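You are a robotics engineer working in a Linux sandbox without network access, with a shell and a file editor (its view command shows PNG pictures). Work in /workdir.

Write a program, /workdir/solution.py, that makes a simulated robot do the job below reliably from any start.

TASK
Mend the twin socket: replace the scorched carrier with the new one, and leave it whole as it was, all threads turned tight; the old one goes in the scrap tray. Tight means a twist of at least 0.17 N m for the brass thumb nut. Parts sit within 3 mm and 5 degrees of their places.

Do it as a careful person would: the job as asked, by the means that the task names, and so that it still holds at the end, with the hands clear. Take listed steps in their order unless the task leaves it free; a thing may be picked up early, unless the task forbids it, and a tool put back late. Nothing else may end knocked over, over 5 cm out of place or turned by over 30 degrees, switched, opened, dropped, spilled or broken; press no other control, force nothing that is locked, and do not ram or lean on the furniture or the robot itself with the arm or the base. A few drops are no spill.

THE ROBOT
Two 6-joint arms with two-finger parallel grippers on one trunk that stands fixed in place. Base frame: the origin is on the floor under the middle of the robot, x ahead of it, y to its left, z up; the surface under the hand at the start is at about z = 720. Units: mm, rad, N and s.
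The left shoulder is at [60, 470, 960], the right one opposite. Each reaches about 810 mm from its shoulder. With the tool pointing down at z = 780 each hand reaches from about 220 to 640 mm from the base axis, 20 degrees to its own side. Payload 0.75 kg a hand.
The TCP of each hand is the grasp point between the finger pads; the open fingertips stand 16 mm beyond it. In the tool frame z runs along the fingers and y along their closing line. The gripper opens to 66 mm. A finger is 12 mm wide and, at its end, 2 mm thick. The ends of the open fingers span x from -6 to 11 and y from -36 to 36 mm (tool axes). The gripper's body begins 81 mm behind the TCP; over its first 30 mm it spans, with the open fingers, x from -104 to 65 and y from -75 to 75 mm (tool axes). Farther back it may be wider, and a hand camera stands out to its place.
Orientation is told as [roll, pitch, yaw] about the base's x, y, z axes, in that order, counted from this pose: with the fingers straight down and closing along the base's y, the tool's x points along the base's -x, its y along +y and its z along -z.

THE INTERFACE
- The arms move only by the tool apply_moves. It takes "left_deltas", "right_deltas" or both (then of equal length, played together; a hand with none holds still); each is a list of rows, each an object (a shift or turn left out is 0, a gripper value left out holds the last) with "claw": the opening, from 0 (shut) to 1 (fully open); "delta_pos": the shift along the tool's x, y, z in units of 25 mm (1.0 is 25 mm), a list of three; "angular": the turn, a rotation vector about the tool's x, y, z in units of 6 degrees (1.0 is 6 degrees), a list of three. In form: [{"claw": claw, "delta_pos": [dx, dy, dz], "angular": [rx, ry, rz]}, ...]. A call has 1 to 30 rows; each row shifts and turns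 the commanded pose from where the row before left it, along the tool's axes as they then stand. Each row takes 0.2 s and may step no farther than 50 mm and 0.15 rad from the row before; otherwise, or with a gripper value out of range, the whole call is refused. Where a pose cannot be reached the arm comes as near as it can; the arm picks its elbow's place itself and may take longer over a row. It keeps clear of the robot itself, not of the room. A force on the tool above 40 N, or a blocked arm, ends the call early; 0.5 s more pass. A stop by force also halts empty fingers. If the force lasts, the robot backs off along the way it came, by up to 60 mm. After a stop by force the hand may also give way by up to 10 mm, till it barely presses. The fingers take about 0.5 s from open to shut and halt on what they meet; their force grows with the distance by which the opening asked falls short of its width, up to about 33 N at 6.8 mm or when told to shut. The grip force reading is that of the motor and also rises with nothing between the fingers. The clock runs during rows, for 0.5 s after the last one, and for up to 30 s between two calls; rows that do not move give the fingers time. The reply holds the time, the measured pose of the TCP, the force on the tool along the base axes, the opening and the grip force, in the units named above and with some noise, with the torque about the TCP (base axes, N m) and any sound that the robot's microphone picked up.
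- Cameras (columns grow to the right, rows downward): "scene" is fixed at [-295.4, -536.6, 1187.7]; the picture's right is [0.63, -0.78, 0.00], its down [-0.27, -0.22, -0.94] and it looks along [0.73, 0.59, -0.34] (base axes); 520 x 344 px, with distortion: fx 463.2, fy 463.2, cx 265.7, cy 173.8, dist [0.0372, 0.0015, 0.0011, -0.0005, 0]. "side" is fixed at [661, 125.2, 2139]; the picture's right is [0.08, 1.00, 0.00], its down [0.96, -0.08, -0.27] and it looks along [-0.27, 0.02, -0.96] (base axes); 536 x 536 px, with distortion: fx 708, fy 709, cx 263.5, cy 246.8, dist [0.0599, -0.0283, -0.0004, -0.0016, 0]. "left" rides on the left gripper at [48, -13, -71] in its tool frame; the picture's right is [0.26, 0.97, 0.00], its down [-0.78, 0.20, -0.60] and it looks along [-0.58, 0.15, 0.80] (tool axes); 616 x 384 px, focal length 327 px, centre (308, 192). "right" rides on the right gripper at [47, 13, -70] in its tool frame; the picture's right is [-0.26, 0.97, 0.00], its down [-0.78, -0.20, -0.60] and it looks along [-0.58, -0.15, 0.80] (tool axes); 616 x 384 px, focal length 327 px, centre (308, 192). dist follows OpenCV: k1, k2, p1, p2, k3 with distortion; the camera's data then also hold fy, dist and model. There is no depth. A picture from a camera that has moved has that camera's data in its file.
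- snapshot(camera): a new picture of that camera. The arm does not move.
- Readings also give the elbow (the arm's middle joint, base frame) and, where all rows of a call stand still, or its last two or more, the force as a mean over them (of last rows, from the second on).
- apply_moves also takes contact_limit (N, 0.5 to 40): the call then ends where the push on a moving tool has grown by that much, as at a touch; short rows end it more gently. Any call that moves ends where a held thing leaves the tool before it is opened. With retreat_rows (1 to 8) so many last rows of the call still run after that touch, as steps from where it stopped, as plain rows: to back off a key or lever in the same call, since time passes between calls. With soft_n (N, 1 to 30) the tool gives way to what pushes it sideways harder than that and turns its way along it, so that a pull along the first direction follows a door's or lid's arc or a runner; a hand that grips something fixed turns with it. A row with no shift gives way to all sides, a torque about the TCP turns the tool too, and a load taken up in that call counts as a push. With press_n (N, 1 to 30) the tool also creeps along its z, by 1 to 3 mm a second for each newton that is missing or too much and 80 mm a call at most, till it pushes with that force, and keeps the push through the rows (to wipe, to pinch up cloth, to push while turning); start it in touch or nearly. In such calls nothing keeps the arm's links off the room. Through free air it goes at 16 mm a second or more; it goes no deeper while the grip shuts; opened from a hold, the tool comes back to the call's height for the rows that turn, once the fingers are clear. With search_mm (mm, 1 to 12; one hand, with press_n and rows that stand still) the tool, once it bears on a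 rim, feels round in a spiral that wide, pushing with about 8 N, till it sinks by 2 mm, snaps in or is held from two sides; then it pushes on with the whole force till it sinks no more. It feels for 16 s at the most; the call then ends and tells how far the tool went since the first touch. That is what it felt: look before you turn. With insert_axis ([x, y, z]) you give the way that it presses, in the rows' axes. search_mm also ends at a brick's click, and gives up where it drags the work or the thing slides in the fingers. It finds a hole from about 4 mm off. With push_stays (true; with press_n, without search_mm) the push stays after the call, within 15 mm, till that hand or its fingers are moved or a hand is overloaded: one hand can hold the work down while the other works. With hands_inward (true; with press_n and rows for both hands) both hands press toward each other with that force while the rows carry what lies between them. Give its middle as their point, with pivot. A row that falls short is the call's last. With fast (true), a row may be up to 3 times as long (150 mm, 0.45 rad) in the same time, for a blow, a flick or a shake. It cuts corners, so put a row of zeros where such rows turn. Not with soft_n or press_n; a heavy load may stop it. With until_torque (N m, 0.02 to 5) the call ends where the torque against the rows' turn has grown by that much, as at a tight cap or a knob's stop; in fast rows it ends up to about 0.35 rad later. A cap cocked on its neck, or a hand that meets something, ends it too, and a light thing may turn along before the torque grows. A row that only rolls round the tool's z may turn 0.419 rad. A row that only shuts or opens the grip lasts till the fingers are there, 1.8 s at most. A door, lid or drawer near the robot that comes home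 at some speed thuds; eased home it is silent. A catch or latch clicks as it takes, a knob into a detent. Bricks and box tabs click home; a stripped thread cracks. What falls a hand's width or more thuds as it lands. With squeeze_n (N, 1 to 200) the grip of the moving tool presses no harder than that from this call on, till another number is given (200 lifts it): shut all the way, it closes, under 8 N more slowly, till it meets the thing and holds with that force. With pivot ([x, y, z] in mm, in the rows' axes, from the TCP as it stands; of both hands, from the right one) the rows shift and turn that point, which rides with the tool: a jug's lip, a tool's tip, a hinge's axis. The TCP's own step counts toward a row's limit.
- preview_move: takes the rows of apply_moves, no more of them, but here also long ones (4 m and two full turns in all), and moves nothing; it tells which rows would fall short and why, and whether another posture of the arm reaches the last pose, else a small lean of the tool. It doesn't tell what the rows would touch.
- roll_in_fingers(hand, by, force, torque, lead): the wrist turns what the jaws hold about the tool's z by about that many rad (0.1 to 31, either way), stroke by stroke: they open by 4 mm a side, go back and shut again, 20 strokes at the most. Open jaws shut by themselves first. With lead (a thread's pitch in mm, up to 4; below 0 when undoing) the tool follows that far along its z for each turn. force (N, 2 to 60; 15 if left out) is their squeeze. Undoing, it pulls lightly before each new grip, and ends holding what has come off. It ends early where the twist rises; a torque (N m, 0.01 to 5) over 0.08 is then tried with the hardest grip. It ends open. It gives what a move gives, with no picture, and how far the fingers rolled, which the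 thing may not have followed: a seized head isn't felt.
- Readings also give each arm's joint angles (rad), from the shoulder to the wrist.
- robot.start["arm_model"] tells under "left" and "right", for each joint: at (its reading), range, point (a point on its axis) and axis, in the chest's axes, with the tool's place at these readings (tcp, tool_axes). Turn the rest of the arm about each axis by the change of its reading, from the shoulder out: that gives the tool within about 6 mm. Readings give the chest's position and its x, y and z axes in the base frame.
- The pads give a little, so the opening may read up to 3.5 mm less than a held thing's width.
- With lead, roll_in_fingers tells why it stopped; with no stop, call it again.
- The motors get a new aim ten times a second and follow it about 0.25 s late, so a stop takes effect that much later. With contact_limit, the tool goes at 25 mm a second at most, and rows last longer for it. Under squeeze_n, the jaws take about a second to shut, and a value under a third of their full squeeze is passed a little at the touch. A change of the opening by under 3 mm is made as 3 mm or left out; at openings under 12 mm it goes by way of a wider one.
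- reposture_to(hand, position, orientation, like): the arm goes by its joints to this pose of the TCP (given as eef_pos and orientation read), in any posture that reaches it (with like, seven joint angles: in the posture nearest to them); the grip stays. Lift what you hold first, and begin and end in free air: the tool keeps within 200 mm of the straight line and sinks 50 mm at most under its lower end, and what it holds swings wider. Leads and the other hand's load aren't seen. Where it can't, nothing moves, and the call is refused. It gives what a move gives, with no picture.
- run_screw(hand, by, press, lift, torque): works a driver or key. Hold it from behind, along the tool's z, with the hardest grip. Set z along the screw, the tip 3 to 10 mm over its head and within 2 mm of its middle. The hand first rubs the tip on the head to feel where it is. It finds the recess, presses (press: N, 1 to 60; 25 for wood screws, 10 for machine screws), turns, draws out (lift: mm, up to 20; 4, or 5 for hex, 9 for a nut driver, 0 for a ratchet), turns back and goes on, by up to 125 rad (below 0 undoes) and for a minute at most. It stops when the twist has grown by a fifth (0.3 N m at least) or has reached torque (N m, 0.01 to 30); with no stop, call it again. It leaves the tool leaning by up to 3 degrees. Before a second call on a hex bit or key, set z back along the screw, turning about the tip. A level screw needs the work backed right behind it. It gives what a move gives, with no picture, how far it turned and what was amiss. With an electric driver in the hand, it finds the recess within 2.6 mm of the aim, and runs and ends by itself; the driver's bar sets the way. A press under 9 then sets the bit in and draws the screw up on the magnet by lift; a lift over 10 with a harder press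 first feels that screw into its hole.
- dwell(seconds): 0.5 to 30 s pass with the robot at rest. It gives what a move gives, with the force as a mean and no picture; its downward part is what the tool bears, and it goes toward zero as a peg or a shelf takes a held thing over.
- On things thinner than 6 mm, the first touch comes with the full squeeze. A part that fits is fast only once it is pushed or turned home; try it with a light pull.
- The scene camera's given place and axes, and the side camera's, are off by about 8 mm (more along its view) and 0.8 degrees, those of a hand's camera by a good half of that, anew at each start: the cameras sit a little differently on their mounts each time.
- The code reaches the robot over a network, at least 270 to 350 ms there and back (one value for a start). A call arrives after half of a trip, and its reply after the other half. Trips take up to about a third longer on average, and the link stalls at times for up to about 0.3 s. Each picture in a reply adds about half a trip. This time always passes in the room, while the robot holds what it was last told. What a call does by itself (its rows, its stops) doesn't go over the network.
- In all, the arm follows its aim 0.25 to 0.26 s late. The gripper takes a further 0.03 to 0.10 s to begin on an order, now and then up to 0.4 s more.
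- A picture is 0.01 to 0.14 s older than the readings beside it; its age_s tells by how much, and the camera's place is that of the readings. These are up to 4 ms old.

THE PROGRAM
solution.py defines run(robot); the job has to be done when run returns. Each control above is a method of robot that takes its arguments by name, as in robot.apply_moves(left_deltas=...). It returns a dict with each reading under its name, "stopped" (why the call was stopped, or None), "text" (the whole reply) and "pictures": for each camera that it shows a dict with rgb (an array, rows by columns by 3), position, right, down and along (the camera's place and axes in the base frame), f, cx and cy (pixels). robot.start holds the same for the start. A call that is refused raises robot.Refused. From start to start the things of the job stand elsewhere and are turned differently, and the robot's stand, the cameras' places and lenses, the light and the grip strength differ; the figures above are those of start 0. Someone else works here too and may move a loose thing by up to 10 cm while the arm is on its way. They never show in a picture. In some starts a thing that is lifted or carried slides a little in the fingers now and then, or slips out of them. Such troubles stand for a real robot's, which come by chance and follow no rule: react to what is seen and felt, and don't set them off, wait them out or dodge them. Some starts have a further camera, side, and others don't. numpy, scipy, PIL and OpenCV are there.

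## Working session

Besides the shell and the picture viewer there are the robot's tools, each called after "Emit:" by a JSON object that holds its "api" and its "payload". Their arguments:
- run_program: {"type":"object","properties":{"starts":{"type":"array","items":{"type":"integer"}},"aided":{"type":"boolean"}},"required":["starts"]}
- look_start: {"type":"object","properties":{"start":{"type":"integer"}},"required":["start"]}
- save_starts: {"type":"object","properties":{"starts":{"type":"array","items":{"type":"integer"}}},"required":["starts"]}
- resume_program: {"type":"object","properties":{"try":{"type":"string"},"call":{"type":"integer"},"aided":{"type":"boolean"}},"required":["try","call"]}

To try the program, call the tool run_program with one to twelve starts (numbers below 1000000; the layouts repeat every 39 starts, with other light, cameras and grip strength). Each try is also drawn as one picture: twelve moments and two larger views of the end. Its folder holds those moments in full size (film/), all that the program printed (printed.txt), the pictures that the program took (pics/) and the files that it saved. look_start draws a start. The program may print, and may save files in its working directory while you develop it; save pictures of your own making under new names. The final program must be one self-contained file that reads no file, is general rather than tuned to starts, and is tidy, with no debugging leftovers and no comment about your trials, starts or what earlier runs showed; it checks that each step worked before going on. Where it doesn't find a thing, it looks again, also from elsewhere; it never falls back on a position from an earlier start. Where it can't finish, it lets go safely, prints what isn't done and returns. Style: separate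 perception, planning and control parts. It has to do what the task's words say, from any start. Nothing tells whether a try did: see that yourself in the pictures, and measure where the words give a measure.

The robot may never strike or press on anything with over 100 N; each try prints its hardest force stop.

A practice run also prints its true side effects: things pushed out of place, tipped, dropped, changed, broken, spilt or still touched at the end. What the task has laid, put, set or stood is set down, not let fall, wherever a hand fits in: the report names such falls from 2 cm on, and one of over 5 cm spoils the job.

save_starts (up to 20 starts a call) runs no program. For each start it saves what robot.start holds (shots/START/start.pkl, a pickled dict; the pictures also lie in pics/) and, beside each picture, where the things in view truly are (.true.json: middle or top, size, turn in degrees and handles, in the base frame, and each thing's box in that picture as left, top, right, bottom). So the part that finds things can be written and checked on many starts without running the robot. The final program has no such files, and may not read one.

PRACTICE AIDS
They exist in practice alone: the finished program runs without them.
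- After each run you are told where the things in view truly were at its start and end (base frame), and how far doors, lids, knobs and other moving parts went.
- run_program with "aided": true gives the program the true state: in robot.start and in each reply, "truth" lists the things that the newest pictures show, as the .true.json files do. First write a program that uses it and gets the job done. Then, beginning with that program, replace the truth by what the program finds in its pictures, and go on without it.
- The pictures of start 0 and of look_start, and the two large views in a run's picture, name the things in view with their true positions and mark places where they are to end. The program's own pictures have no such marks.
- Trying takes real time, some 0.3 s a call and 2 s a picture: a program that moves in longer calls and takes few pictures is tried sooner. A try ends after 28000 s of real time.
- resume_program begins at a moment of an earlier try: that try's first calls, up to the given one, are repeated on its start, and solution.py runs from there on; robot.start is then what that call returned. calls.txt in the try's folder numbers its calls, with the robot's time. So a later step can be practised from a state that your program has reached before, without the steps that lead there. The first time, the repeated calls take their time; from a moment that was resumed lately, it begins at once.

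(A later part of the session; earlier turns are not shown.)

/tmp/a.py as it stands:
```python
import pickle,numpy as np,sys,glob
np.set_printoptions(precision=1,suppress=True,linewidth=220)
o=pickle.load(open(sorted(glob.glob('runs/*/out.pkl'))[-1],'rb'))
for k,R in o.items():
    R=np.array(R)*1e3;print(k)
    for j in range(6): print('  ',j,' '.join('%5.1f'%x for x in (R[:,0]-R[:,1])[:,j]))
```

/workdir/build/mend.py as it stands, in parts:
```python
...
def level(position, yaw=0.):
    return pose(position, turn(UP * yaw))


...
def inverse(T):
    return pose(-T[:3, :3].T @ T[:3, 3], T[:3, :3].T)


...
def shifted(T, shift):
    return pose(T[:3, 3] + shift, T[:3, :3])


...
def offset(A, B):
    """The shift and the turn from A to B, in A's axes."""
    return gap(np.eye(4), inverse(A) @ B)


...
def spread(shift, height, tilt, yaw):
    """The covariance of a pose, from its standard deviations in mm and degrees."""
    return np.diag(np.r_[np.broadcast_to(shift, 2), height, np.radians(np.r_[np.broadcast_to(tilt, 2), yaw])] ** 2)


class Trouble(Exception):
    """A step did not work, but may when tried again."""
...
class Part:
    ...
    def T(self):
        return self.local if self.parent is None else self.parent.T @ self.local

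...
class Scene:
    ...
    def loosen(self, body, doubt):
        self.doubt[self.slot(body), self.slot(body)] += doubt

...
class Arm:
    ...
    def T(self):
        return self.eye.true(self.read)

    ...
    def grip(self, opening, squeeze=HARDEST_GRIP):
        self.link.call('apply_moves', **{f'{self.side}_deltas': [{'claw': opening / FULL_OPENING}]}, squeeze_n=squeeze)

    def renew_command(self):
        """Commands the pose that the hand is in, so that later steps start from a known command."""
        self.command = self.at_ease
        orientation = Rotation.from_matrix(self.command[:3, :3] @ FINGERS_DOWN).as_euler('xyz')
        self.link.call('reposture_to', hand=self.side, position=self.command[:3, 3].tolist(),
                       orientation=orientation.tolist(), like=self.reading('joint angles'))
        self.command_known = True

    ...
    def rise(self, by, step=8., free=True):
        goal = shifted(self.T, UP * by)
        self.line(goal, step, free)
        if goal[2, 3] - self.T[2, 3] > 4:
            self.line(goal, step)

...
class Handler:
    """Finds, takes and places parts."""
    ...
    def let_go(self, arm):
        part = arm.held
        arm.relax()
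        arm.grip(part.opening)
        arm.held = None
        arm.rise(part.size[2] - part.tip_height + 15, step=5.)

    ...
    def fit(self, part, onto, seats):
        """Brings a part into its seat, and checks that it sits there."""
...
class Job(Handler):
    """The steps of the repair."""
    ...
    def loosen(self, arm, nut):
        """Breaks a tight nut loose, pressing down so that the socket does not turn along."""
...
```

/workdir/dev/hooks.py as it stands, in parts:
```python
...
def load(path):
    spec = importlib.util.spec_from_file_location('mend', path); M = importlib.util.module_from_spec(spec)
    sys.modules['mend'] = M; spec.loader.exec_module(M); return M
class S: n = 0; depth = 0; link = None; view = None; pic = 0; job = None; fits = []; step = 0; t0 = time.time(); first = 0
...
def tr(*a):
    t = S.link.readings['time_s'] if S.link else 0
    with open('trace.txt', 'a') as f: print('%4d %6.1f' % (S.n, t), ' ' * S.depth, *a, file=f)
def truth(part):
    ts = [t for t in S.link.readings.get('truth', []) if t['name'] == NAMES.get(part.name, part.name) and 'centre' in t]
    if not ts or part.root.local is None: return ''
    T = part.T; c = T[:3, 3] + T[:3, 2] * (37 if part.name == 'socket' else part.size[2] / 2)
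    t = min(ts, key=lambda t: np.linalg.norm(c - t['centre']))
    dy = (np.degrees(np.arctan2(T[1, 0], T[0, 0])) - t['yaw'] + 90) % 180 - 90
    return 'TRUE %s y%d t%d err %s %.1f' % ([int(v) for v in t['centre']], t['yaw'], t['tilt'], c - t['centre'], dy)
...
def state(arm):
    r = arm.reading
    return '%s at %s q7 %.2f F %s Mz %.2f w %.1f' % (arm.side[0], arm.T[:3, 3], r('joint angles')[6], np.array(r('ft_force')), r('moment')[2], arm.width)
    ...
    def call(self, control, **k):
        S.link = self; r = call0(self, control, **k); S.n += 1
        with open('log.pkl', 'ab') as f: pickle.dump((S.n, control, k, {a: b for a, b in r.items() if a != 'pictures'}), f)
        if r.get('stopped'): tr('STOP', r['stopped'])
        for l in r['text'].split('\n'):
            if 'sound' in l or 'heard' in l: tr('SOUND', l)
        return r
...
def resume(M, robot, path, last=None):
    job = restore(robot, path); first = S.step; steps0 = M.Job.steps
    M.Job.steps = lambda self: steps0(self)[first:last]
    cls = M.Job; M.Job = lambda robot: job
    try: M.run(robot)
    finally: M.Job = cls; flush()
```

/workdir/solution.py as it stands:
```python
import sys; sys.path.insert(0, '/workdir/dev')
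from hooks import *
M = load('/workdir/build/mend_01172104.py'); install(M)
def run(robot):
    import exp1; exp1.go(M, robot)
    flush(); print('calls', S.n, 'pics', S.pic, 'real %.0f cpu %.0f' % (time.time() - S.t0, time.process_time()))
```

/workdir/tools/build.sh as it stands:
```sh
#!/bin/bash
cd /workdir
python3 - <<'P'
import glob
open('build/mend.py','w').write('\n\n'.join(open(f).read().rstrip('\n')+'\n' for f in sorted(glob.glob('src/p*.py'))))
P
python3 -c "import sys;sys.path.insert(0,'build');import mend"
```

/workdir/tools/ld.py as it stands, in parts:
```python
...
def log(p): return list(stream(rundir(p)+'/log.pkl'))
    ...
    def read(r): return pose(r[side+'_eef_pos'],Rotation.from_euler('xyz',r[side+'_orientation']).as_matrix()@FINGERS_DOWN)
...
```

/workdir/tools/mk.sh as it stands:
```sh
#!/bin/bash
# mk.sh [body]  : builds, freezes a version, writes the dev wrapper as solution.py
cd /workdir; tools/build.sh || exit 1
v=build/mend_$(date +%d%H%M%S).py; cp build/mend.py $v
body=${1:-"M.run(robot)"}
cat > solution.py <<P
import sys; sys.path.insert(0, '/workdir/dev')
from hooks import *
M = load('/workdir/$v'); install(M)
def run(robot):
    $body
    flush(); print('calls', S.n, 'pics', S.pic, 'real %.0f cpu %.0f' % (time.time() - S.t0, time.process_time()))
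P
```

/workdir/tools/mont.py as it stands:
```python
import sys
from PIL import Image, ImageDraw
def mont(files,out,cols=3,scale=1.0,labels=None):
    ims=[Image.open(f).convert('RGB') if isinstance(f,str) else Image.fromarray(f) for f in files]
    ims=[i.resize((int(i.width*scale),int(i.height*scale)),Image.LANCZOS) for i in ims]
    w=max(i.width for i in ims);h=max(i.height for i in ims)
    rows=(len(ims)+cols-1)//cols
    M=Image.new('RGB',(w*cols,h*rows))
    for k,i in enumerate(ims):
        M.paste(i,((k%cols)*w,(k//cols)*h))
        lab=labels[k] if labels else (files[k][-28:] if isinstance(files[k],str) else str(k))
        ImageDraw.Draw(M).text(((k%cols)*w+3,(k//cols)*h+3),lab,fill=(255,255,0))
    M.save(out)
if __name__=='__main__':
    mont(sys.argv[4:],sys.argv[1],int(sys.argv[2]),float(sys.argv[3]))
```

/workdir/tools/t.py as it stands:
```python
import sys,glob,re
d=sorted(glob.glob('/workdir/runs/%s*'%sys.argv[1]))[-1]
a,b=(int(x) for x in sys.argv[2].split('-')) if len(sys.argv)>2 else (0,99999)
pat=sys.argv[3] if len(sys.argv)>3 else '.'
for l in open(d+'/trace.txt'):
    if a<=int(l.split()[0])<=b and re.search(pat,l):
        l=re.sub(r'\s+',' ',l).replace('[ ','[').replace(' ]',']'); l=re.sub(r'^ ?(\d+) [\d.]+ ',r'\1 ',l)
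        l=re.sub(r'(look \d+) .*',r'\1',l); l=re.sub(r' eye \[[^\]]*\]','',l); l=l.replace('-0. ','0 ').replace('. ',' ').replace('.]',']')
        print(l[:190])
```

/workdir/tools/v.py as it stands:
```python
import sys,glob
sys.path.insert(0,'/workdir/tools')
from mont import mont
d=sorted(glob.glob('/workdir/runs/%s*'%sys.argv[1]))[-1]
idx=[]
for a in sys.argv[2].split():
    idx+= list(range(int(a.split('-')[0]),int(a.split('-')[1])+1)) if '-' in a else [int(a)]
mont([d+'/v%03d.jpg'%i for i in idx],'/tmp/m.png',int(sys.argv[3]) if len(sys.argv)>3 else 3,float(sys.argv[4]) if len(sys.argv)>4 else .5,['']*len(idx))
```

```bash
cd /workdir; python3 /tmp/a.py
```

```text
zero
   0   0.3  -0.0  -0.2  -0.1  -0.2  -0.2  -0.5  -0.5
   1  -3.3  -2.5  -3.0  -2.7  -2.5  -3.6  -3.2  -3.2
   2  -1.2  -2.5  -2.9  -4.6  -6.0  -4.9  -7.5  -8.4
   3   1.1   1.1   1.1   1.1   1.1   1.1   1.1   1.1
   4  -1.6  -1.0  -1.2   0.2   1.4  -0.5   1.7   2.5
   5  -1.8  -2.1  -2.2  -2.2  -2.3  -3.3  -3.6  -3.5
tiny
   0  -0.6  -0.6  -0.8  -0.8  -0.8  -0.9  -0.9  -0.8  -1.7  -1.9  -1.9  -1.9
   1  -4.2  -4.2  -5.1  -4.9  -5.2  -5.2  -6.5  -6.8  -7.0  -7.0  -7.1  -7.3
   2  -7.0  -7.9  -7.1  -7.9  -8.1  -8.5  -6.7  -6.5  -6.6  -7.1  -7.2  -7.3
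   3   1.1   1.1   1.1   1.1   1.1   1.1   1.1   1.1   3.4   3.4   3.4   3.4
   4   0.1   1.0   1.1   1.6   2.2   2.6   0.1   0.2   0.5   0.9   1.2   1.5
   5  -3.7  -3.7  -3.9  -1.9  -1.9  -2.0  -2.0  -1.9  -4.0  -4.1  -4.1  -4.1
tiny10
   0  -2.0  -2.0  -2.2  -1.5  -1.5  -1.6  -1.6  -1.5
   1  -7.2  -8.7  -8.8  -8.3  -8.4  -8.6  -8.7  -8.7
   2  -8.6  -6.9  -7.5  -8.0  -8.1  -8.6  -8.7  -9.2
   3   3.4   3.4   3.4   3.4   3.4   3.4   3.4   3.4
   4   2.7   0.5   1.2   1.2   1.4   2.1   2.4   2.8
   5  -4.2  -4.2  -4.4  -3.7  -3.7  -3.9  -3.9  -3.7
abs
   0  -1.8  -1.8  -1.8  -1.8  -1.8  -1.8  -1.8  -1.8  -1.8  -1.6
   1 -10.2  -9.6  -9.8  -9.8  -9.9  -9.9  -9.9  -9.9  -9.9 -10.1
   2  -7.5  -8.5  -8.6  -8.6  -8.7  -8.7  -8.7  -8.7  -8.7  -8.3
   3   3.4   3.4   3.4   3.4   3.4   3.4   3.4   3.4   3.4   3.4
   4   0.6   2.0   2.2   2.2   2.5   2.5   2.5   2.5   2.5   2.4
   5  -4.0  -2.1  -2.1  -2.1  -2.1  -2.1  -2.1  -2.1  -2.1  -1.9
abs_stair
   0  -0.6   0.7   1.5   2.2   3.0   2.5   1.2   0.7  -0.3  -0.9   0.3   1.0   1.9   2.4   0.5   1.2  -0.4  -0.6   1.1   2.0
   1  -9.3  -9.7  -8.9  -8.0  -7.1  -5.5  -4.8  -4.0  -2.9  -4.6  -8.0  -8.2  -7.3  -6.7  -6.2  -6.2  -4.8  -6.3  -5.1  -5.2
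   2  -7.4  -5.2  -3.9  -3.1  -2.8  -2.0  -2.9  -2.3  -2.4  -2.2  -1.5   0.3   1.1  -0.5  -0.3   1.2   0.4  -0.3  -0.5   1.0
   3   4.4   0.8   1.8   2.8   1.4   2.4   3.4   5.5   6.5   7.2   1.1   2.0   0.7   2.8   3.6   3.4   4.3   1.6   0.3   1.3
   4   3.6  -1.1  -0.3   1.0   2.8   3.4   1.6   2.3   4.2   4.8  -1.4  -2.1  -0.7   1.2   1.5   1.1   3.6  -1.2   0.8   0.3
   5  -0.9   1.7   2.6   3.2   3.2   3.8   4.5   3.3   2.4  -6.0  -2.4  -1.7  -0.6  -0.6  -1.4  -0.2  -1.6  -0.1   2.7   3.6
z.5
   0   1.9   1.8   1.8   1.7   1.3   1.2   1.0   1.5   1.4   1.2   1.2   1.1
   1  -4.6  -4.5  -6.1  -6.0  -6.0  -6.9  -7.0  -6.9  -6.6  -7.3  -7.1  -6.7
   2   0.0  -1.8  -1.0  -2.3  -4.0  -3.4  -3.9  -4.2  -5.4  -5.0  -5.7  -6.8
   3   1.3   1.2   1.2   1.2   1.3   1.2   1.2   1.2   1.2   1.2   1.2   1.2
   4   0.7   1.4   0.3   1.6   3.2   1.4   2.1   2.2   3.2   2.5   3.0   3.7
   5   3.5   3.4   3.4   3.3   5.0   4.8   4.7   5.2   5.0   4.9   4.9   4.8
roll
   0   1.0   0.6  -1.0  -1.6  -1.6  -1.9  -1.2  -0.7  -0.6  -0.4  -0.4   0.3
   1  -8.6  -9.4  -9.0  -9.2  -9.3 -10.2 -10.9 -10.6 -10.7 -10.8 -10.7 -10.9
   2  -5.9  -5.5  -6.2  -6.2  -6.6  -5.4  -4.2  -4.7  -5.2  -5.2  -5.1  -5.2
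   3   0.3   2.0   1.0   5.0  -2.4   0.7   3.2  -0.5   1.0  -0.0  -0.0   0.0
   4   0.5   1.2   3.4   3.7   4.1   1.9   0.3   1.6   5.1   0.3  -0.0   0.2
   5  10.0   1.9   2.8  -6.8   5.8   0.0   1.5  -0.2   3.3   5.9   5.9   6.5
z.5 contact
   0   0.3   0.3   0.3   0.3   0.3   0.1   1.0   0.8   0.5   0.3   0.2   0.4
   1 -11.6 -11.6 -11.6 -11.6 -11.8 -12.0 -12.5 -12.5 -12.8 -12.8 -12.8 -13.3
   2  -4.3  -4.3  -4.3  -4.3  -4.4  -4.1  -3.7  -4.1  -4.3  -4.8  -5.2  -4.7
   3   0.0   0.0   0.0   0.0   0.0  -0.0  -1.6  -1.6  -1.6  -1.7  -1.7  -1.7
   4  -0.9  -0.9  -0.9  -0.9  -0.6  -0.7  -1.5  -1.1  -0.6  -0.1   0.3  -0.7
   5   6.5   6.5   6.5   6.5   6.5   6.3   1.9   1.8   1.5   1.4   1.2   1.4
```

```bash
cd /workdir; cat > /tmp/a.py <<'P'
import pickle,numpy as np,sys,glob
np.set_printoptions(precision=1,suppress=True,linewidth=220)
o=pickle.load(open(sorted(glob.glob('runs/*/out.pkl'))[-1],'rb'))
for k in ('zero','tiny','abs_stair','roll'):
    R=np.array(o[k])*1e3;print(k)
    for j in range(6): print('  ',j,' '.join('%5.1f'%x for x in (R[:,0]-R[:,2])[:,j]))
P
python3 /tmp/a.py; cat > /tmp/b.py <<'P'
exec(open('/workdir/tools/ld.py').read())
L=log('018_start7')
for n,c,k,r in L[5:30]: print(n,r['time_s'],r['left_eef_pos'],r['left_orientation'],r['left_joint angles'],r['left_elbow'])
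P
python3 /tmp/b.py
```

```text
zero
   0  -0.1  -0.1  -0.1  -0.1  -0.1  -0.1  -0.1  -0.1
   1  -2.6  -2.6  -4.6  -4.6  -4.6  -4.6  -4.6  -4.6
   2  -0.9  -0.9  -2.9  -2.9  -2.9  -4.9  -4.9  -4.9
   3   1.1   1.1   1.1   1.1   1.1   1.1   1.1   1.1
   4  -1.2  -1.2  -1.2  -1.2  -1.2  -0.2  -0.2  -0.2
   5  -2.7  -2.7  -2.7  -2.7  -2.7  -2.7  -2.7  -2.7
tiny
   0  -0.1  -0.1  -2.1  -2.1  -2.1  -2.1  -2.1  -2.1  -2.1  -2.1  -2.1  -2.1
   1  -4.6  -5.6  -5.6  -5.6  -5.6  -5.6  -5.6  -5.6  -5.6  -5.6  -7.6  -7.6
   2  -4.9  -5.9  -5.9  -5.9  -5.9  -5.9  -5.9  -5.9  -5.9  -5.9  -5.9  -7.9
   3   1.1   1.1   1.1   1.1   3.1   3.1   3.1   3.1   3.1   3.1   3.1   3.1
   4  -0.2  -0.2  -0.2  -0.2  -0.2  -0.2  -0.2  -0.2   1.8   1.8   1.8   1.8
   5  -2.7  -2.7  -2.7  -2.7  -2.7  -2.7  -2.7  -2.7  -2.7  -2.7  -2.7  -2.7
abs_stair
   0  -1.1  -0.1   0.9   1.9   2.9   2.9  -0.1   0.9  -0.1  -0.1   0.9   1.9   0.9   1.9   0.9  -0.1  -0.1   0.9   1.9   2.9
   1 -10.6  -9.6  -8.6  -7.6  -6.6  -5.6  -5.6  -4.6  -3.6  -6.6  -8.6  -7.6  -6.6  -5.6  -6.6  -5.6  -4.6  -7.6  -6.6  -5.6
   2  -6.9  -5.9  -2.9  -1.9  -0.9  -1.9  -0.9  -1.9  -0.9   0.1   1.1   0.1   1.1   1.1   0.1   1.1   2.1   1.1   2.1   1.1
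   3   4.1   1.1   2.1   3.1   3.1   4.1   5.1   6.1   7.1   8.1   2.1   3.1   2.1   3.1   4.1   5.1   6.1   2.1   1.1   2.1
   4   2.8  -1.2  -0.2   0.8   1.8   2.8   1.8   0.8   1.8   2.8  -3.2  -2.2  -1.2   1.8   0.8   1.8   2.8  -1.2  -0.2   0.8
   5  -0.7   0.3   1.3   2.3   3.3   4.3   2.3   3.3   2.3  -4.7  -2.7  -1.7  -0.7   0.3   0.3  -0.7  -1.7   1.3   4.3   5.3
roll
   0   0.9   0.9  -1.1  -1.1  -1.1  -1.1  -1.1  -1.1  -1.1  -1.1  -1.1  -1.1
   1  -8.6 -10.6 -10.6 -10.6 -10.6 -10.6 -10.6 -10.6 -10.6 -10.6 -12.6 -12.6
   2  -5.9  -3.9  -3.9  -3.9  -3.9  -3.9  -3.9  -3.9  -3.9  -3.9  -3.9  -3.9
   3   0.1   2.1   2.1   4.1  -1.9   0.1   4.1   0.1   2.1   0.1   0.1   0.1
   4   0.8   0.8   0.8   2.8   2.8   0.8   0.8   0.8   4.8  -1.2  -1.2  -1.2
   5  12.3   1.3   3.3  -5.7   5.3   1.3   1.3   1.3   3.3   5.3   5.3   5.3
6 12.4 [385.7, 179.9, 859.3] [0.0, 0.0, -0.73] [0.728, 0.419, 0.0, 1.677, 0.0, 1.045, -0.002] [191.9, 353.1, 1210.1]
7 13.5 [385.4, 180.0, 859.3] [0.0, 0.0, -0.73] [0.728, 0.419, 0.0, 1.677, 0.0, 1.045, -0.002] [191.9, 352.1, 1210.2]
8 14.5 [385.2, 180.1, 859.0] [0.0, 0.001, -0.73] [0.728, 0.421, 0.0, 1.679, 0.0, 1.045, -0.002] [191.9, 352.1, 1210.2]
9 15.6 [385.0, 180.3, 858.7] [0.0, 0.001, -0.73] [0.728, 0.421, 0.0, 1.679, 0.0, 1.045, -0.002] [191.9, 352.1, 1210.2]
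10 16.6 [384.8, 180.4, 858.4] [0.0, 0.001, -0.73] [0.728, 0.421, 0.0, 1.679, 0.0, 1.045, -0.002] [191.9, 352.1, 1210.2]
11 17.7 [384.7, 180.5, 858.2] [0.0, 0.003, -0.729] [0.728, 0.421, 0.0, 1.681, 0.0, 1.044, -0.002] [191.9, 352.1, 1210.2]
12 18.7 [384.3, 180.7, 857.7] [0.0, 0.003, -0.729] [0.728, 0.421, 0.0, 1.681, 0.0, 1.044, -0.002] [191.9, 352.0, 1209.3]
13 19.8 [384.2, 180.8, 857.5] [0.0, 0.003, -0.729] [0.728, 0.421, 0.0, 1.681, 0.0, 1.044, -0.002] [191.9, 352.0, 1209.3]
14 20.9 [384.1, 180.8, 857.4] [0.0, 0.005, -0.729] [0.728, 0.421, 0.0, 1.681, 0.0, 1.044, -0.002] [191.9, 352.0, 1209.3]
15 21.9 [384.0, 180.9, 857.2] [0.0, 0.005, -0.729] [0.728, 0.422, 0.0, 1.682, 0.0, 1.044, -0.002] [191.9, 352.0, 1209.3]
16 23.0 [384.1, 180.7, 857.0] [0.0, 0.005, -0.729] [0.73, 0.422, 0.0, 1.682, 0.0, 1.044, -0.002] [191.9, 352.0, 1209.3]
17 24.0 [384.0, 180.8, 856.9] [0.0, 0.005, -0.731] [0.73, 0.422, 0.0, 1.682, 0.0, 1.044, -0.002] [191.9, 352.0, 1209.3]
18 25.1 [384.0, 180.8, 856.7] [0.0, 0.005, -0.731] [0.73, 0.422, 0.0, 1.682, -0.002, 1.044, -0.002] [191.9, 352.0, 1209.3]
19 26.1 [383.9, 180.8, 856.6] [0.0, 0.005, -0.731] [0.73, 0.422, 0.0, 1.682, -0.002, 1.044, -0.002] [191.9, 352.0, 1209.3]
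20 27.2 [383.9, 180.8, 856.5] [0.0, 0.007, -0.731] [0.73, 0.422, 0.0, 1.682, -0.002, 1.044, -0.002] [191.9, 352.0, 1209.3]
21 28.3 [384.0, 180.8, 856.4] [0.0, 0.007, -0.731] [0.73, 0.422, 0.0, 1.682, -0.002, 1.044, -0.002] [191.9, 352.0, 1209.3]
22 29.3 [384.0, 180.8, 856.3] [0.002, 0.007, -0.731] [0.73, 0.422, 0.0, 1.682, -0.002, 1.042, -0.002] [191.9, 352.0, 1209.3]
23 30.4 [383.9, 180.8, 856.2] [0.002, 0.007, -0.731] [0.73, 0.422, 0.0, 1.682, -0.002, 1.042, -0.002] [191.9, 352.0, 1209.3]
24 31.4 [383.9, 180.8, 856.1] [0.002, 0.007, -0.731] [0.73, 0.424, 0.0, 1.682, -0.002, 1.042, -0.002] [191.9, 352.0, 1209.3]
25 32.5 [383.9, 180.8, 856.0] [0.002, 0.007, -0.731] [0.73, 0.424, 0.0, 1.684, -0.002, 1.042, -0.002] [191.9, 352.0, 1209.3]
26 35.4 [383.7, 180.9, 855.7] [0.002, 0.007, -0.731] [0.73, 0.424, 0.0, 1.684, -0.002, 1.042, -0.002] [193.1, 352.0, 1209.0]
27 38.2 [383.7, 180.9, 855.5] [0.002, 0.009, -0.731] [0.73, 0.424, 0.0, 1.684, -0.002, 1.042, -0.002] [193.1, 352.0, 1209.0]
28 41.0 [383.6, 180.9, 855.3] [0.002, 0.009, -0.731] [0.73, 0.424, 0.0, 1.684, -0.002, 1.042, -0.002] [192.9, 351.0, 1208.9]
29 43.9 [383.7, 181.2, 855.4] [0.002, 0.009, -0.731] [0.73, 0.426, 0.0, 1.684, -0.002, 1.042, -0.002] [192.9, 351.0, 1208.9]
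30 46.7 [383.7, 181.2, 855.3] [0.002, 0.009, -0.731] [0.73, 0.426, 0.0, 1.684, -0.002, 1.042, -0.002] [192.9, 351.0, 1208.9]
```

```bash
cd /workdir; cat > dev/exp2.py <<'P'
from hooks import *
def go(M, robot):
    UP = M.UP
    def insert(self, arm, onto, seats):
        part = arm.held
        seat = self.planner.seat(arm, part, onto, seats)
        arm.grip(0, 200)
        self.go(arm, M.shifted(onto.T @ seat @ M.inverse(part.local), UP * (part.depth + 15)))
        offs = [(1.8, 0), (0, 1.8), (-1.5, -1.5), (0, 0), (0, 0), (0, 0)]
        if part.name == 'contact bar' and part is self.scene.bars[1]: offs = [(0, -1.8), (0, 0), (0, 0), (0, 0)]
        for i, nudge in enumerate(offs):
            aim = self.aim_blind if part is self.scene.cover else self.aim
            goal = aim(arm, onto, M.shifted(seat, np.r_[nudge, 0]))
            t0 = self.link.readings['time_s']; before = arm.T
            r = self.link.call('apply_moves', **{arm.side + '_deltas': [{}] * 3}, press_n=5, search_mm=3, insert_axis=(arm.T[:3, :3].T @ -UP).tolist())
            true_goal = onto.T @ seat @ M.inverse(part.local)
            left = arm.T[2, 3] - goal[2, 3]
            tr('SEARCH', part.name, nudge, 'dt %.1f' % (r['time_s'] - t0), 'from', M.offset(onto.T @ seat, before @ part.local)[:3], 'to', M.offset(onto.T @ seat, part.T) * [1, 1, 1, 57, 57, 57], state(arm), truth(part), truth(onto.root))
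            tr('SEARCH text', [l for l in r['text'].split('\n') if not l.startswith(('left_', 'right_', 'chest', 'time_s', 'truth'))][:3])
            arm.renew_command()
            self.scene.loosen(onto.root, M.spread(1, 0, 0, .5))
            if left < 3 and nudge == (0, 0):
                part.parent, part.local = onto, seat
                self.let_go(arm)
                return seat
            arm.rise(part.depth + 5 - left, step=4., free=False)
        raise M.Trouble(f'the {part.name} did not go in')
    M.Handler.insert = insert
    def screw_on(self, nut):
        self.fit(nut, self.scene.block, [nut.seat @ M.level(UP * M.THREAD_LENGTH, yaw) for yaw in nut.turns])
    M.Job.screw_on = screw_on
    def carry(self, step):
        try: return carry0(self, step)
        except M.DeadEnd as e: tr('DEAD', e); raise
    resume(M, robot, '016_start12/ck05', last=12)
P
tools/mk.sh "import exp2; exp2.go(M, robot)"
```

```text
(no output)
```

Emit:
{"api": "resume_program", "payload": {"try": "016_start12", "call": 233, "aided": true}}

```text
start 12: the program crashed; ended at 458 s after 0 calls; force stops 0; side effects: none; picture: runs/019_start12/film.png
truly, at the start (base frame, mm): socket block middle [404.0, 238.0, 757.0], turned -93.0 degrees; new carrier middle [379.0, 404.0, 732.0], turned -67.0 degrees; socket cover middle [404.0, 238.0, 760.0], turned -93.0 degrees; contact bar middle [394.0, 239.0, 758.0], turned -93.0 degrees; contact bar middle [413.0, 238.0, 758.0], turned -93.0 degrees; brass thumb nut middle [407.0, 298.0, 786.0], turned -93.0 degrees; brass thumb nut middle [400.0, 178.0, 786.0], turned -93.0 degrees; scrap tray top [416.0, -98.0, 724.0], turned -65.0 degrees; clothes peg middle [410.0, 80.0, 725.0], turned -85.0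 degrees; scrap tray middle [416.0, -98.0, 734.0], turned -65.0 degrees; spares board middle [440.0, 433.0, 723.0], turned -76.0 degrees; tape drawer middle [403.0, 381.0, 606.0], slid to 0.0 (shut 0.0, open 260.0); leaflet middle [694.0, 455.0, 853.0], turned -106.0 degrees; tool drawer middle [403.0, -156.0, 606.0], slid to 0.0 (shut 0.0, open 260.0)
truly, at the end (base frame, mm): socket block middle [405.0, 236.0, 757.0], turned -93.0 degrees; new carrier middle [379.0, 404.0, 732.0], turned -67.0 degrees; socket cover middle [303.0, 44.0, 740.0], turned -123.0 degrees; contact bar middle [499.0, 113.0, 738.0], turned -63.0 degrees; contact bar middle [516.0, 121.0, 738.0], turned -62.0 degrees; brass thumb nut middle [459.0, 67.0, 726.0], turned -153.0 degrees; brass thumb nut middle [377.0, 32.0, 726.0], turned 40.0 degrees; scorched carrier middle [508.0, 117.0, 728.0], turned -63.0 degrees; scrap tray top [416.0, -98.0, 724.0], turned -65.0 degrees; clothes peg middle [410.0, 80.0, 725.0], turned -85.0 degrees; cream plug of the power strip middle [685.0, 15.0, 743.0], turned -139.0 degrees; scrap tray middle [416.0, -98.0, 734.0], turned -65.0 degrees; spares board middle [440.0, 433.0, 723.0], turned -76.0 degrees; tape drawer middle [403.0, 381.0, 606.0], slid to 0.0 (shut 0.0, open 260.0); tool drawer middle [403.0, -156.0, 606.0], slid to 0.0 (shut 0.0, open 260.0); leaflet middle [694.0, 455.0, 853.0], turned -106.0 degrees
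truly, parts that move: tape drawer slides from 0 (shut) to 260 (open) mm: 0 at the start, 0 to 0 on the way, 0 at the end; tool drawer slides from 0 (shut) to 260 (open) mm: 0 at the start, 0 to 0 on the way, 0 at the end
Traceback (most recent call last):
  File "solution.py", line 5, in run
    import exp2; exp2.go(M, robot)
                 ~~~~~~~^^^^^^^^^^
  File "/workdir/dev/exp2.py", line 35, in go
    resume(M, robot, '016_start12/ck05', last=12)
    ~~~~~~^^^^^^^^^^^^^^^^^^^^^^^^^^^^^^^^^^^^^^^
  File "/workdir/dev/hooks.py", line 118, in resume
    try: M.run(robot)
         ~~~~~^^^^^^^
  File "/workdir/build/mend_01172532.py", line 1585, in run
    job.carry_out(step)
    ~~~~~~~~~~~~~^^^^^^
  File "/workdir/dev/hooks.py", line 103, in carry
    pickle.dump((self, S.n, S.step, S.pic), open('ck%02d.pkl' % S.step, 'wb'))
    ~~~~~~~~~~~^^^^^^^^^^^^^^^^^^^^^^^^^^^^^^^^^^^^^^^^^^^^^^^^^^^^^^^^^^^^^^^
_pickle.PicklingError: Can't pickle <class 'mend.Job'>: it's not the same object as mend.Job
```

```bash
cd /workdir; python3 tools/t.py 019 0-9999 'SEARCH|STEP|TROUBLE|STOP|SOUND' | cut -c1-250; grep SEARCH runs/019*/trace.txt | grep -v text | sed 's/  */ /g' | cut -c150-330 | head -0
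```

```text
Traceback (most recent call last):
  File "/workdir/tools/t.py", line 5, in <module>
    for l in open(d+'/trace.txt'):
             ~~~~^^^^^^^^^^^^^^^^
FileNotFoundError: [Errno 2] No such file or directory: '/workdir/runs/019_start12/trace.txt'
grep: runs/019*/trace.txt: No such file or directory
```

```bash
cd /workdir; python3 - <<'P'
s=open('dev/hooks.py').read()
s=s.replace("""    cls = M.Job; M.Job = lambda robot: job
""","""    cls = M.Job
    def once(robot): M.Job = cls; return job
    M.Job = once
""")
open('dev/hooks.py','w').write(s)
P
tail -8 dev/hooks.py; cat solution.py
```

```text
def resume(M, robot, path, last=None):
    job = restore(robot, path); first = S.step; steps0 = M.Job.steps
    M.Job.steps = lambda self: steps0(self)[first:last]
    cls = M.Job
    def once(robot): M.Job = cls; return job
    M.Job = once
    try: M.run(robot)
    finally: M.Job = cls; flush()
import sys; sys.path.insert(0, '/workdir/dev')
from hooks import *
M = load('/workdir/build/mend_01172532.py'); install(M)
def run(robot):
    import exp2; exp2.go(M, robot)
    flush(); print('calls', S.n, 'pics', S.pic, 'real %.0f cpu %.0f' % (time.time() - S.t0, time.process_time()))
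```

Emit:
{"api": "resume_program", "payload": {"try": "016_start12", "call": 233, "aided": true}}

```text
start 12: the program ran to its end; ended at 784 s after 148 calls; force stops 0; side effects: none; picture: runs/020_start12/film.png
truly, at the start (base frame, mm): socket block middle [404.0, 238.0, 757.0], turned -93.0 degrees; new carrier middle [379.0, 404.0, 732.0], turned -67.0 degrees; socket cover middle [404.0, 238.0, 760.0], turned -93.0 degrees; contact bar middle [394.0, 239.0, 758.0], turned -93.0 degrees; contact bar middle [413.0, 238.0, 758.0], turned -93.0 degrees; brass thumb nut middle [407.0, 298.0, 786.0], turned -93.0 degrees; brass thumb nut middle [400.0, 178.0, 786.0], turned -93.0 degrees; scrap tray top [416.0, -98.0, 724.0], turned -65.0 degrees; clothes peg middle [410.0, 80.0, 725.0], turned -85.0 degrees; scrap tray middle [416.0, -98.0, 734.0], turned -65.0 degrees; spares board middle [440.0, 433.0, 723.0], turned -76.0 degrees; tape drawer middle [403.0, 381.0, 606.0], slid to 0.0 (shut 0.0, open 260.0); leaflet middle [694.0, 455.0, 853.0], turned -106.0 degrees; tool drawer middle [403.0, -156.0, 606.0], slid to 0.0 (shut 0.0, open 260.0)
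truly, at the end (base frame, mm): socket block middle [397.0, 234.0, 757.0], turned -94.0 degrees; new carrier middle [397.0, 233.0, 752.0], turned -93.0 degrees; socket cover middle [303.0, 44.0, 740.0], turned -123.0 degrees; contact bar middle [499.0, 113.0, 738.0], turned -63.0 degrees; contact bar middle [516.0, 121.0, 738.0], turned -62.0 degrees; brass thumb nut middle [459.0, 67.0, 726.0], turned -153.0 degrees; brass thumb nut middle [377.0, 32.0, 726.0], turned 40.0 degrees; scorched carrier middle [508.0, 117.0, 728.0], turned -63.0 degrees; scrap tray top [416.0, -98.0, 724.0], turned -65.0 degrees; spares board middle [440.0, 433.0, 723.0], turned -76.0 degrees; tape drawer middle [403.0, 381.0, 606.0], slid to 0.0 (shut 0.0, open 260.0); scrap tray middle [416.0, -98.0, 734.0], turned -65.0 degrees
truly, parts that move: tape drawer slides from 0 (shut) to 260 (open) mm: 0 at the start, 0 to 0 on the way, 0 at the end; tool drawer slides from 0 (shut) to 260 (open) mm: 0 at the start, 0 to 0 on the way, 0 at the end
trying again: the new carrier is not right in its seat
trying again: stopped in row 6 (left hand): the held thing left the tool; the commanded pose is now the measured one
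trying again: the new carrier has slipped out
trying again: the new carrier was not where it had been
Cannot seat the new carrier: the new carrier is out of reach. Not done: seat the new carrier; move a contact bar; move a contact bar; put the scorched carrier in the tray; put the cover on; screw a thumb nut on; screw a thumb nut on
calls 381 pics 58 real 251 cpu 10
```

```bash
cd /workdir; grep -hE 'SEARCH|STEP|TROUBLE|STOP|SOUND' runs/020*/trace.txt | sed 's/  */ /g; s/\[ /[/g; s/ \]/]/g' | cut -c1-330
```

```text
 233 457.6 === STEP 5 call 233 real 0 cpu 0
 277 551.6 SEARCH new carrier (1.8, 0) dt 18.7 from [2. -0.2 9.5] to [-0.8 -4.1 2.4 -2.1 0.5 -0.7] l at [405.9 236.1 772.5] q7 -1.01 F [4.6 -0.3 13.8] Mz 0.13 w 41.1 TRUE [408, 235, 753] y-94 t4 err [-1. 1. -2.1] -0.1 TRUE [405, 236, 757] y-93 t0 err [-1.7 1. 0.] -0.4
 277 551.6 SEARCH text ["left joints allow a turn about the tool's z of: [1.92, -4.014]", 'the left tool went since the first touch: [-1.6, -0.3, -1.6]']
 294 594.5 STOP stopped in row 3 (left hand): it sank and bears again, or is held from two sides; the commanded pose is now the measured one
 294 594.5 SEARCH new carrier (0, 1.8) dt 18.5 from [0.3 2. 10.7] to [-3.1 2.2 -1.3 -0.5 0.2 -0.8] l at [400.5 234. 767.9] q7 -1.05 F [5.9 -4.8 4.9] Mz -0.05 w 41.1 TRUE [402, 233, 749] y-94 t2 err [-1.2 1.1 -1.8] 0.0 TRUE [403, 234, 757] y-94 t0 err [0.3 3. 0.] 0.8
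 294 594.5 SEARCH text ["left joints allow a turn about the tool's z of: [1.92, -4.014]", 'the left tool went since the first touch: [-4.9, -0.5, -6.1]', 'stopped in row 3 (left hand): it sank and bears again, or is held from two sides; the commanded pose is now the measured one']
 307 631.4 SEARCH new carrier (-1.5, -1.5) dt 18.1 from [-1.6 -1.1 10.] to [-5.8 1.8 3.6 -0.4 0.4 0.3] l at [398. 230.3 771.8] q7 -1.05 F [6.2 0.5 11.7] Mz 0.02 w 41.1 TRUE [399, 229, 752] y-94 t5 err [-0.5 1. 0.1] 0.2 TRUE [399, 234, 757] y-94 t0 err [1.7 1.6 0.] -0.0
 307 631.4 SEARCH text ["left joints allow a turn about the tool's z of: [1.92, -4.014]", 'the left tool went since the first touch: [-6.0, -2.1, -3.9]']
 323 673.2 SEARCH new carrier (0, 0) dt 18.6 from [0.3 0.2 10.] to [-3.3 -6.9 3.5 -0.7 1. -0.4] l at [402.2 231.7 773.4] q7 -0.96 F [-1.5 0.3 10.3] Mz 0.19 w 41.1 TRUE [404, 231, 755] y-94 t1 err [-0.7 1.4 -3.] 0.1 TRUE [398, 234, 757] y-94 t0 err [-1.3 2. 0.] 0.5
 323 673.2 SEARCH text ["left joints allow a turn about the tool's z of: [2.094, -4.014]", 'the left tool went since the first touch: [2.4, 0.0, -0.8]']
 336 709.6 SEARCH new carrier (0, 0) dt 19.6 from [-0.1 -0.3 10.9] to [-3. -0.3 0.7 -0.1 0.1 0.1] l at [395.8 232.6 769.7] q7 -0.95 F [-2.3 6.3 8.4] Mz 0.04 w 41.1 TRUE [398, 232, 752] y-93 t5 err [-1.2 1.2 -2.8] -0.4 TRUE [397, 234, 757] y-94 t0 err [-0.3 2.2 0.] 0.5
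 336 709.6 SEARCH text ["left joints allow a turn about the tool's z of: [2.094, -4.014]", 'the left tool went since the first touch: [-3.4, 0.0, -4.0]']
 341 715.6 !!! TROUBLE the new carrier is not right in its seat
 360 747.9 STOP stopped in row 6 (left hand): the held thing left the tool; the commanded pose is now the measured one
 360 747.9 !!! TROUBLE stopped in row 6 (left hand): the held thing left the tool; the commanded pose is now the measured one
 365 754.1 !!! TROUBLE the new carrier has slipped out
 379 777.6 !!! TROUBLE the new carrier was not where it had been
```

```bash
cd /workdir; awk '$1>=260 && $1<=341' runs/020*/trace.txt | grep -vE 'text|>|travel' | sed 's/  */ /g; s/\[ /[/g; s/ \]/]/g' | cut -c1-200
```

```text
 260 506.0 look 40 l at [401.8 237.6 792.] q7 -1.03 F [2.6 0.1 4.6] Mz -0.05 w 41.1
 260 506.0 measure new carrier ok 0.94/183 d [0.1 -0.6 0.1 -0.3 0.1 -0.2] local [0.2 0.6 30.] TRUE [402, 238, 772] y-93 t2 err [0.3 -0.2 -1.5] -0.2
 260 506.0 track socket ok 0.93/58 d [-0.5 -1. -0. 0. -0. -0.3] eye [-2.5 -0.9 -1.7 1.6 -1.8 -4.] TRUE [405, 236, 757] y-93 t0 err [-1.7 1. 0.] -0.5
 269 522.1 settle 8 left [0.8 -0.3 0.2 -15.2 -6.5 2.7]
 270 522.1 look 41 l at [402.1 238.9 779.7] q7 -1.02 F [-2.7 1.2 1.1] Mz -0.03 w 41.1
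 270 522.1 measure new carrier ok 0.91/182 d [-0.1 -0.5 -0.2 -0.3 0.1 -0.2] local [0.1 0.5 30.1] TRUE [404, 239, 760] y-93 t1 err [-1.7 0.4 -1.9] -0.7
 270 522.1 track socket ok 0.92/62 d [-0. 0. 0. 0. -0. 0.] eye [-2.3 -0.9 -1.6 1.5 -1.7 -3.9] TRUE [405, 236, 757] y-93 t0 err [-1.7 1. 0.] -0.4
 276 532.9 settle 6 left [-0.2 0. 0.5 -7.5 -0.5 1.]
 277 551.6 SEARCH new carrier (1.8, 0) dt 18.7 from [2. -0.2 9.5] to [-0.8 -4.1 2.4 -2.1 0.5 -0.7] l at [405.9 236.1 772.5] q7 -1.01 F [4.6 -0.3 13.8] Mz 0.13 w 41.1 TRUE [408, 235, 753] y-94 t4 err [
 279 554.7 rise 9 l at [408.2 235.7 779.2] q7 -1.02 F [-1.4 0.7 -7.3] Mz 0.06 w 41.1 TRUE [411, 235, 760] y-94 t4 err [-1.6 0.6 -2.4] -0.5
 280 554.7 look 42 l at [408.2 235.7 779.2] q7 -1.02 F [-1.4 0.7 -7.3] Mz 0.06 w 41.1
 280 554.7 measure new carrier ok 0.94/181 d [0.4 -0.3 1.2 -0.9 -0.8 -0.] local [0.4 0.3 28.9] TRUE [411, 235, 760] y-94 t4 err [-1.8 0.9 -1.2] -0.2
 280 554.7 track socket ok 0.94/51 d [0.2 -0.1 -0. 0. -0. 0.1] eye [-2.4 -1. -1.5 1.5 -1.7 -3.9] TRUE [405, 235, 757] y-93 t0 err [-1.7 2.3 0.] -0.4
 289 570.1 settle 8 left [0.1 -0.1 1.1 5.2 -7.7 5.9]
 290 570.1 look 43 l at [401.5 237.3 777.9] q7 -1.06 F [6.8 -4.2 -3.9] Mz -0.02 w 41.1
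 290 570.1 measure new carrier ok 0.93/182 d [-0.1 -0.5 -0.3 -0.8 -0. 0.] local [0.4 0.5 29.2] TRUE [403, 237, 758] y-93 t1 err [-1.5 0.3 -0.8] -0.7
 290 570.1 track socket ok 0.92/58 d [-0.3 0. 0. 0. 0. 0.2] eye [-2.5 -0.8 -1.7 1.5 -1.7 -3.7] TRUE [405, 235, 757] y-93 t0 err [-1.7 2. 0.] -0.2
 293 576.0 settle 3 left [0.2 -0.2 -0.7 -3. -2.7 0.9]
 294 594.5 STOP stopped in row 3 (left hand): it sank and bears again, or is held from two sides; the commanded pose is now the measured one
 294 594.5 SEARCH new carrier (0, 1.8) dt 18.5 from [0.3 2. 10.7] to [-3.1 2.2 -1.3 -0.5 0.2 -0.8] l at [400.5 234. 767.9] q7 -1.05 F [5.9 -4.8 4.9] Mz -0.05 w 41.1 TRUE [402, 233, 749] y-94 t2 err [-
 296 597.8 rise 12 l at [402.1 233.9 781.3] q7 -1.05 F [4.4 -3.2 -7.2] Mz 0.02 w 41.1 TRUE [404, 233, 763] y-94 t2 err [-1.5 1. -2.4] -0.1
 297 597.8 look 44 l at [402.1 233.9 781.3] q7 -1.05 F [4.4 -3.2 -7.2] Mz 0.02 w 41.1
 297 597.8 measure new carrier ok 0.93/181 d [0. -0.8 1. -0.8 -0.4 -0.] local [0.4 0.8 28.2] TRUE [404, 233, 763] y-94 t2 err [-1.2 0.9 -1.4] -0.2
 297 597.8 track socket ok 0.81/57 d [-1.5 2.5 0. -0. -0. -0.9] eye [-2.3 -0.7 -1.8 1.5 -1.7 -3.8] TRUE [402, 234, 757] y-94 t0 err [-1.3 1.6 0.] -0.0
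 306 613.3 settle 8 left [0.1 0.1 -0. 2.3 -9.9 4.7]
 307 631.4 SEARCH new carrier (-1.5, -1.5) dt 18.1 from [-1.6 -1.1 10.] to [-5.8 1.8 3.6 -0.4 0.4 0.3] l at [398. 230.3 771.8] q7 -1.05 F [6.2 0.5 11.7] Mz 0.02 w 41.1 TRUE [399, 229, 752] y-94 t5 err
 309 634.3 rise 7 l at [395.8 231.7 777.6] q7 -1.05 F [-0.8 0.4 -8.2] Mz 0.04 w 41.1 TRUE [397, 230, 758] y-94 t5 err [-0.9 1.6 -0.1] 0.0
 310 634.3 look 45 l at [395.8 231.7 777.6] q7 -1.05 F [-0.8 0.4 -8.2] Mz 0.04 w 41.1
 310 634.3 measure new carrier ok 0.93/184 d [-1.1 -0.5 -1.6 0.3 4.6 0.1] local [-0.7 0.5 29.8] TRUE [397, 230, 758] y-94 t5 err [-1.1 1.2 -1.7] 0.3
 310 634.3 track socket ok 0.90/50 d [-0. 3.9 0. 0. -0. 0.4] eye [-2.2 -0.7 -1.8 1.5 -1.7 -3.8] TRUE [398, 234, 757] y-94 t0 err [-1.1 1.9 0.] 0.3
 319 650.3 settle 8 left [0.5 0.1 0.2 -4. -12.2 -1.5]
 320 650.3 look 46 l at [395.6 234.7 779.5] q7 -0.95 F [1.5 0. 0.6] Mz 0.02 w 41.1
 320 650.3 measure new carrier ok 0.93/184 d [-0. -0.5 -0.1 0.4 -0.1 0.1] local [-0.7 0.5 29.9] TRUE [398, 235, 760] y-93 t1 err [-1.9 0.9 -1.9] -0.6
 320 650.3 track socket ok 0.91/65 d [0.1 0.2 0. -0. 0. 0.2] eye [-2. -0.8 -1.6 1.5 -1.7 -3.6] TRUE [398, 234, 757] y-94 t0 err [-1.3 2. 0.] 0.5
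 322 654.6 settle 2 left [0.1 -0.3 -0. -0.9 -4.1 -2.9]
 323 673.2 SEARCH new carrier (0, 0) dt 18.6 from [0.3 0.2 10.] to [-3.3 -6.9 3.5 -0.7 1. -0.4] l at [402.2 231.7 773.4] q7 -0.96 F [-1.5 0.3 10.3] Mz 0.19 w 41.1 TRUE [404, 231, 755] y-94 t1 err [-0.
 325 676.2 rise 7 l at [402.2 231.8 781.] q7 -0.96 F [-1.3 1. -8.8] Mz 0.04 w 41.1 TRUE [404, 231, 762] y-94 t1 err [-0.7 1.5 -2.4] -0.0
 326 676.2 look 47 l at [402.2 231.8 781.] q7 -0.96 F [-1.3 1. -8.8] Mz 0.04 w 41.1
 326 676.2 measure new carrier ok 0.93/184 d [0.1 -0.5 1. 0.4 -0.8 0.1] local [-0.6 0.5 28.9] TRUE [404, 231, 762] y-94 t1 err [-0.7 1.5 -1.4] -0.1
 326 676.2 track socket ok 0.94/51 d [0.3 0.1 -0. 0. -0. 0.] eye [-1.9 -0.8 -1.5 1.5 -1.7 -3.6] TRUE [398, 234, 757] y-94 t0 err [-1.4 2.3 0.] 0.6
 334 690.0 settle 7 left [-0.1 0.1 -0.9 4.5 5.1 1.]
 335 690.0 look 48 l at [396. 235.4 779.8] q7 -0.96 F [0.4 -0.3 -4.9] Mz 0.02 w 41.1
 335 690.0 measure new carrier ok 0.94/184 d [-0.1 -0.7 -0.1 0.4 -0. 0.] local [-0.7 0.7 29.] TRUE [398, 235, 761] y-94 t1 err [-1. 1. -1.7] 0.5
 335 690.0 track socket ok 0.92/64 d [-0.1 -0.1 0. -0. 0. -0.1] eye [-2. -0.7 -1.4 1.4 -1.7 -3.6] TRUE [398, 234, 757] y-94 t0 err [-1.3 2.2 0.] 0.5
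 336 709.6 SEARCH new carrier (0, 0) dt 19.6 from [-0.1 -0.3 10.9] to [-3. -0.3 0.7 -0.1 0.1 0.1] l at [395.8 232.6 769.7] q7 -0.95 F [-2.3 6.3 8.4] Mz 0.04 w 41.1 TRUE [398, 232, 752] y-93 t5 err [-1
 339 713.0 grip 58.0 l at [395.6 232.6 770.1] q7 -0.95 F [-4.6 3.2 -2.3] Mz 0.03 w 58.0
 340 715.6 rise 28 l at [396.8 232.7 799.4] q7 -0.95 F [-0.3 1.7 -7.5] Mz 0.05 w 58.0 
 341 715.6 look 49 l at [396.8 232.7 799.4] q7 -0.95 F [-0.3 1.7 -7.5] Mz 0.05 w 58.0
 341 715.6 track socket ok 0.69/281 d [-2.3 0.4 0. 0. -0. 0.] eye [-2.1 -0.5 -1.4 1.3 -2. -3.6] TRUE [397, 234, 757] y-94 t0 err [-0.9 -0.1 0.] 0.5
 341 715.6 measure new carrier ok 0.97/188 d [-1.3 0. 1.7 0.1 4.6 0.] local [-1.3 0. 21.7] TRUE [397, 232, 752] y-93 t5 err [-0.9 1.2 -1.8] -0.4
 341 715.6 !!! TROUBLE the new carrier is not right in its seat
 341 715.6 plan grasp (0.05,left,[0. 0. 21.]) lean 0
 341 715.6 plan grasp (0.11,left,[0. 0. 21.]) lean 0
 341 715.6 plan grasp (0.06,left,[0. 0. 21.]) lean 0
```

```bash
cd /workdir; python3 tools/v.py 020 "40 41 48 49" 2 0.9
```

```text
(no output)
```

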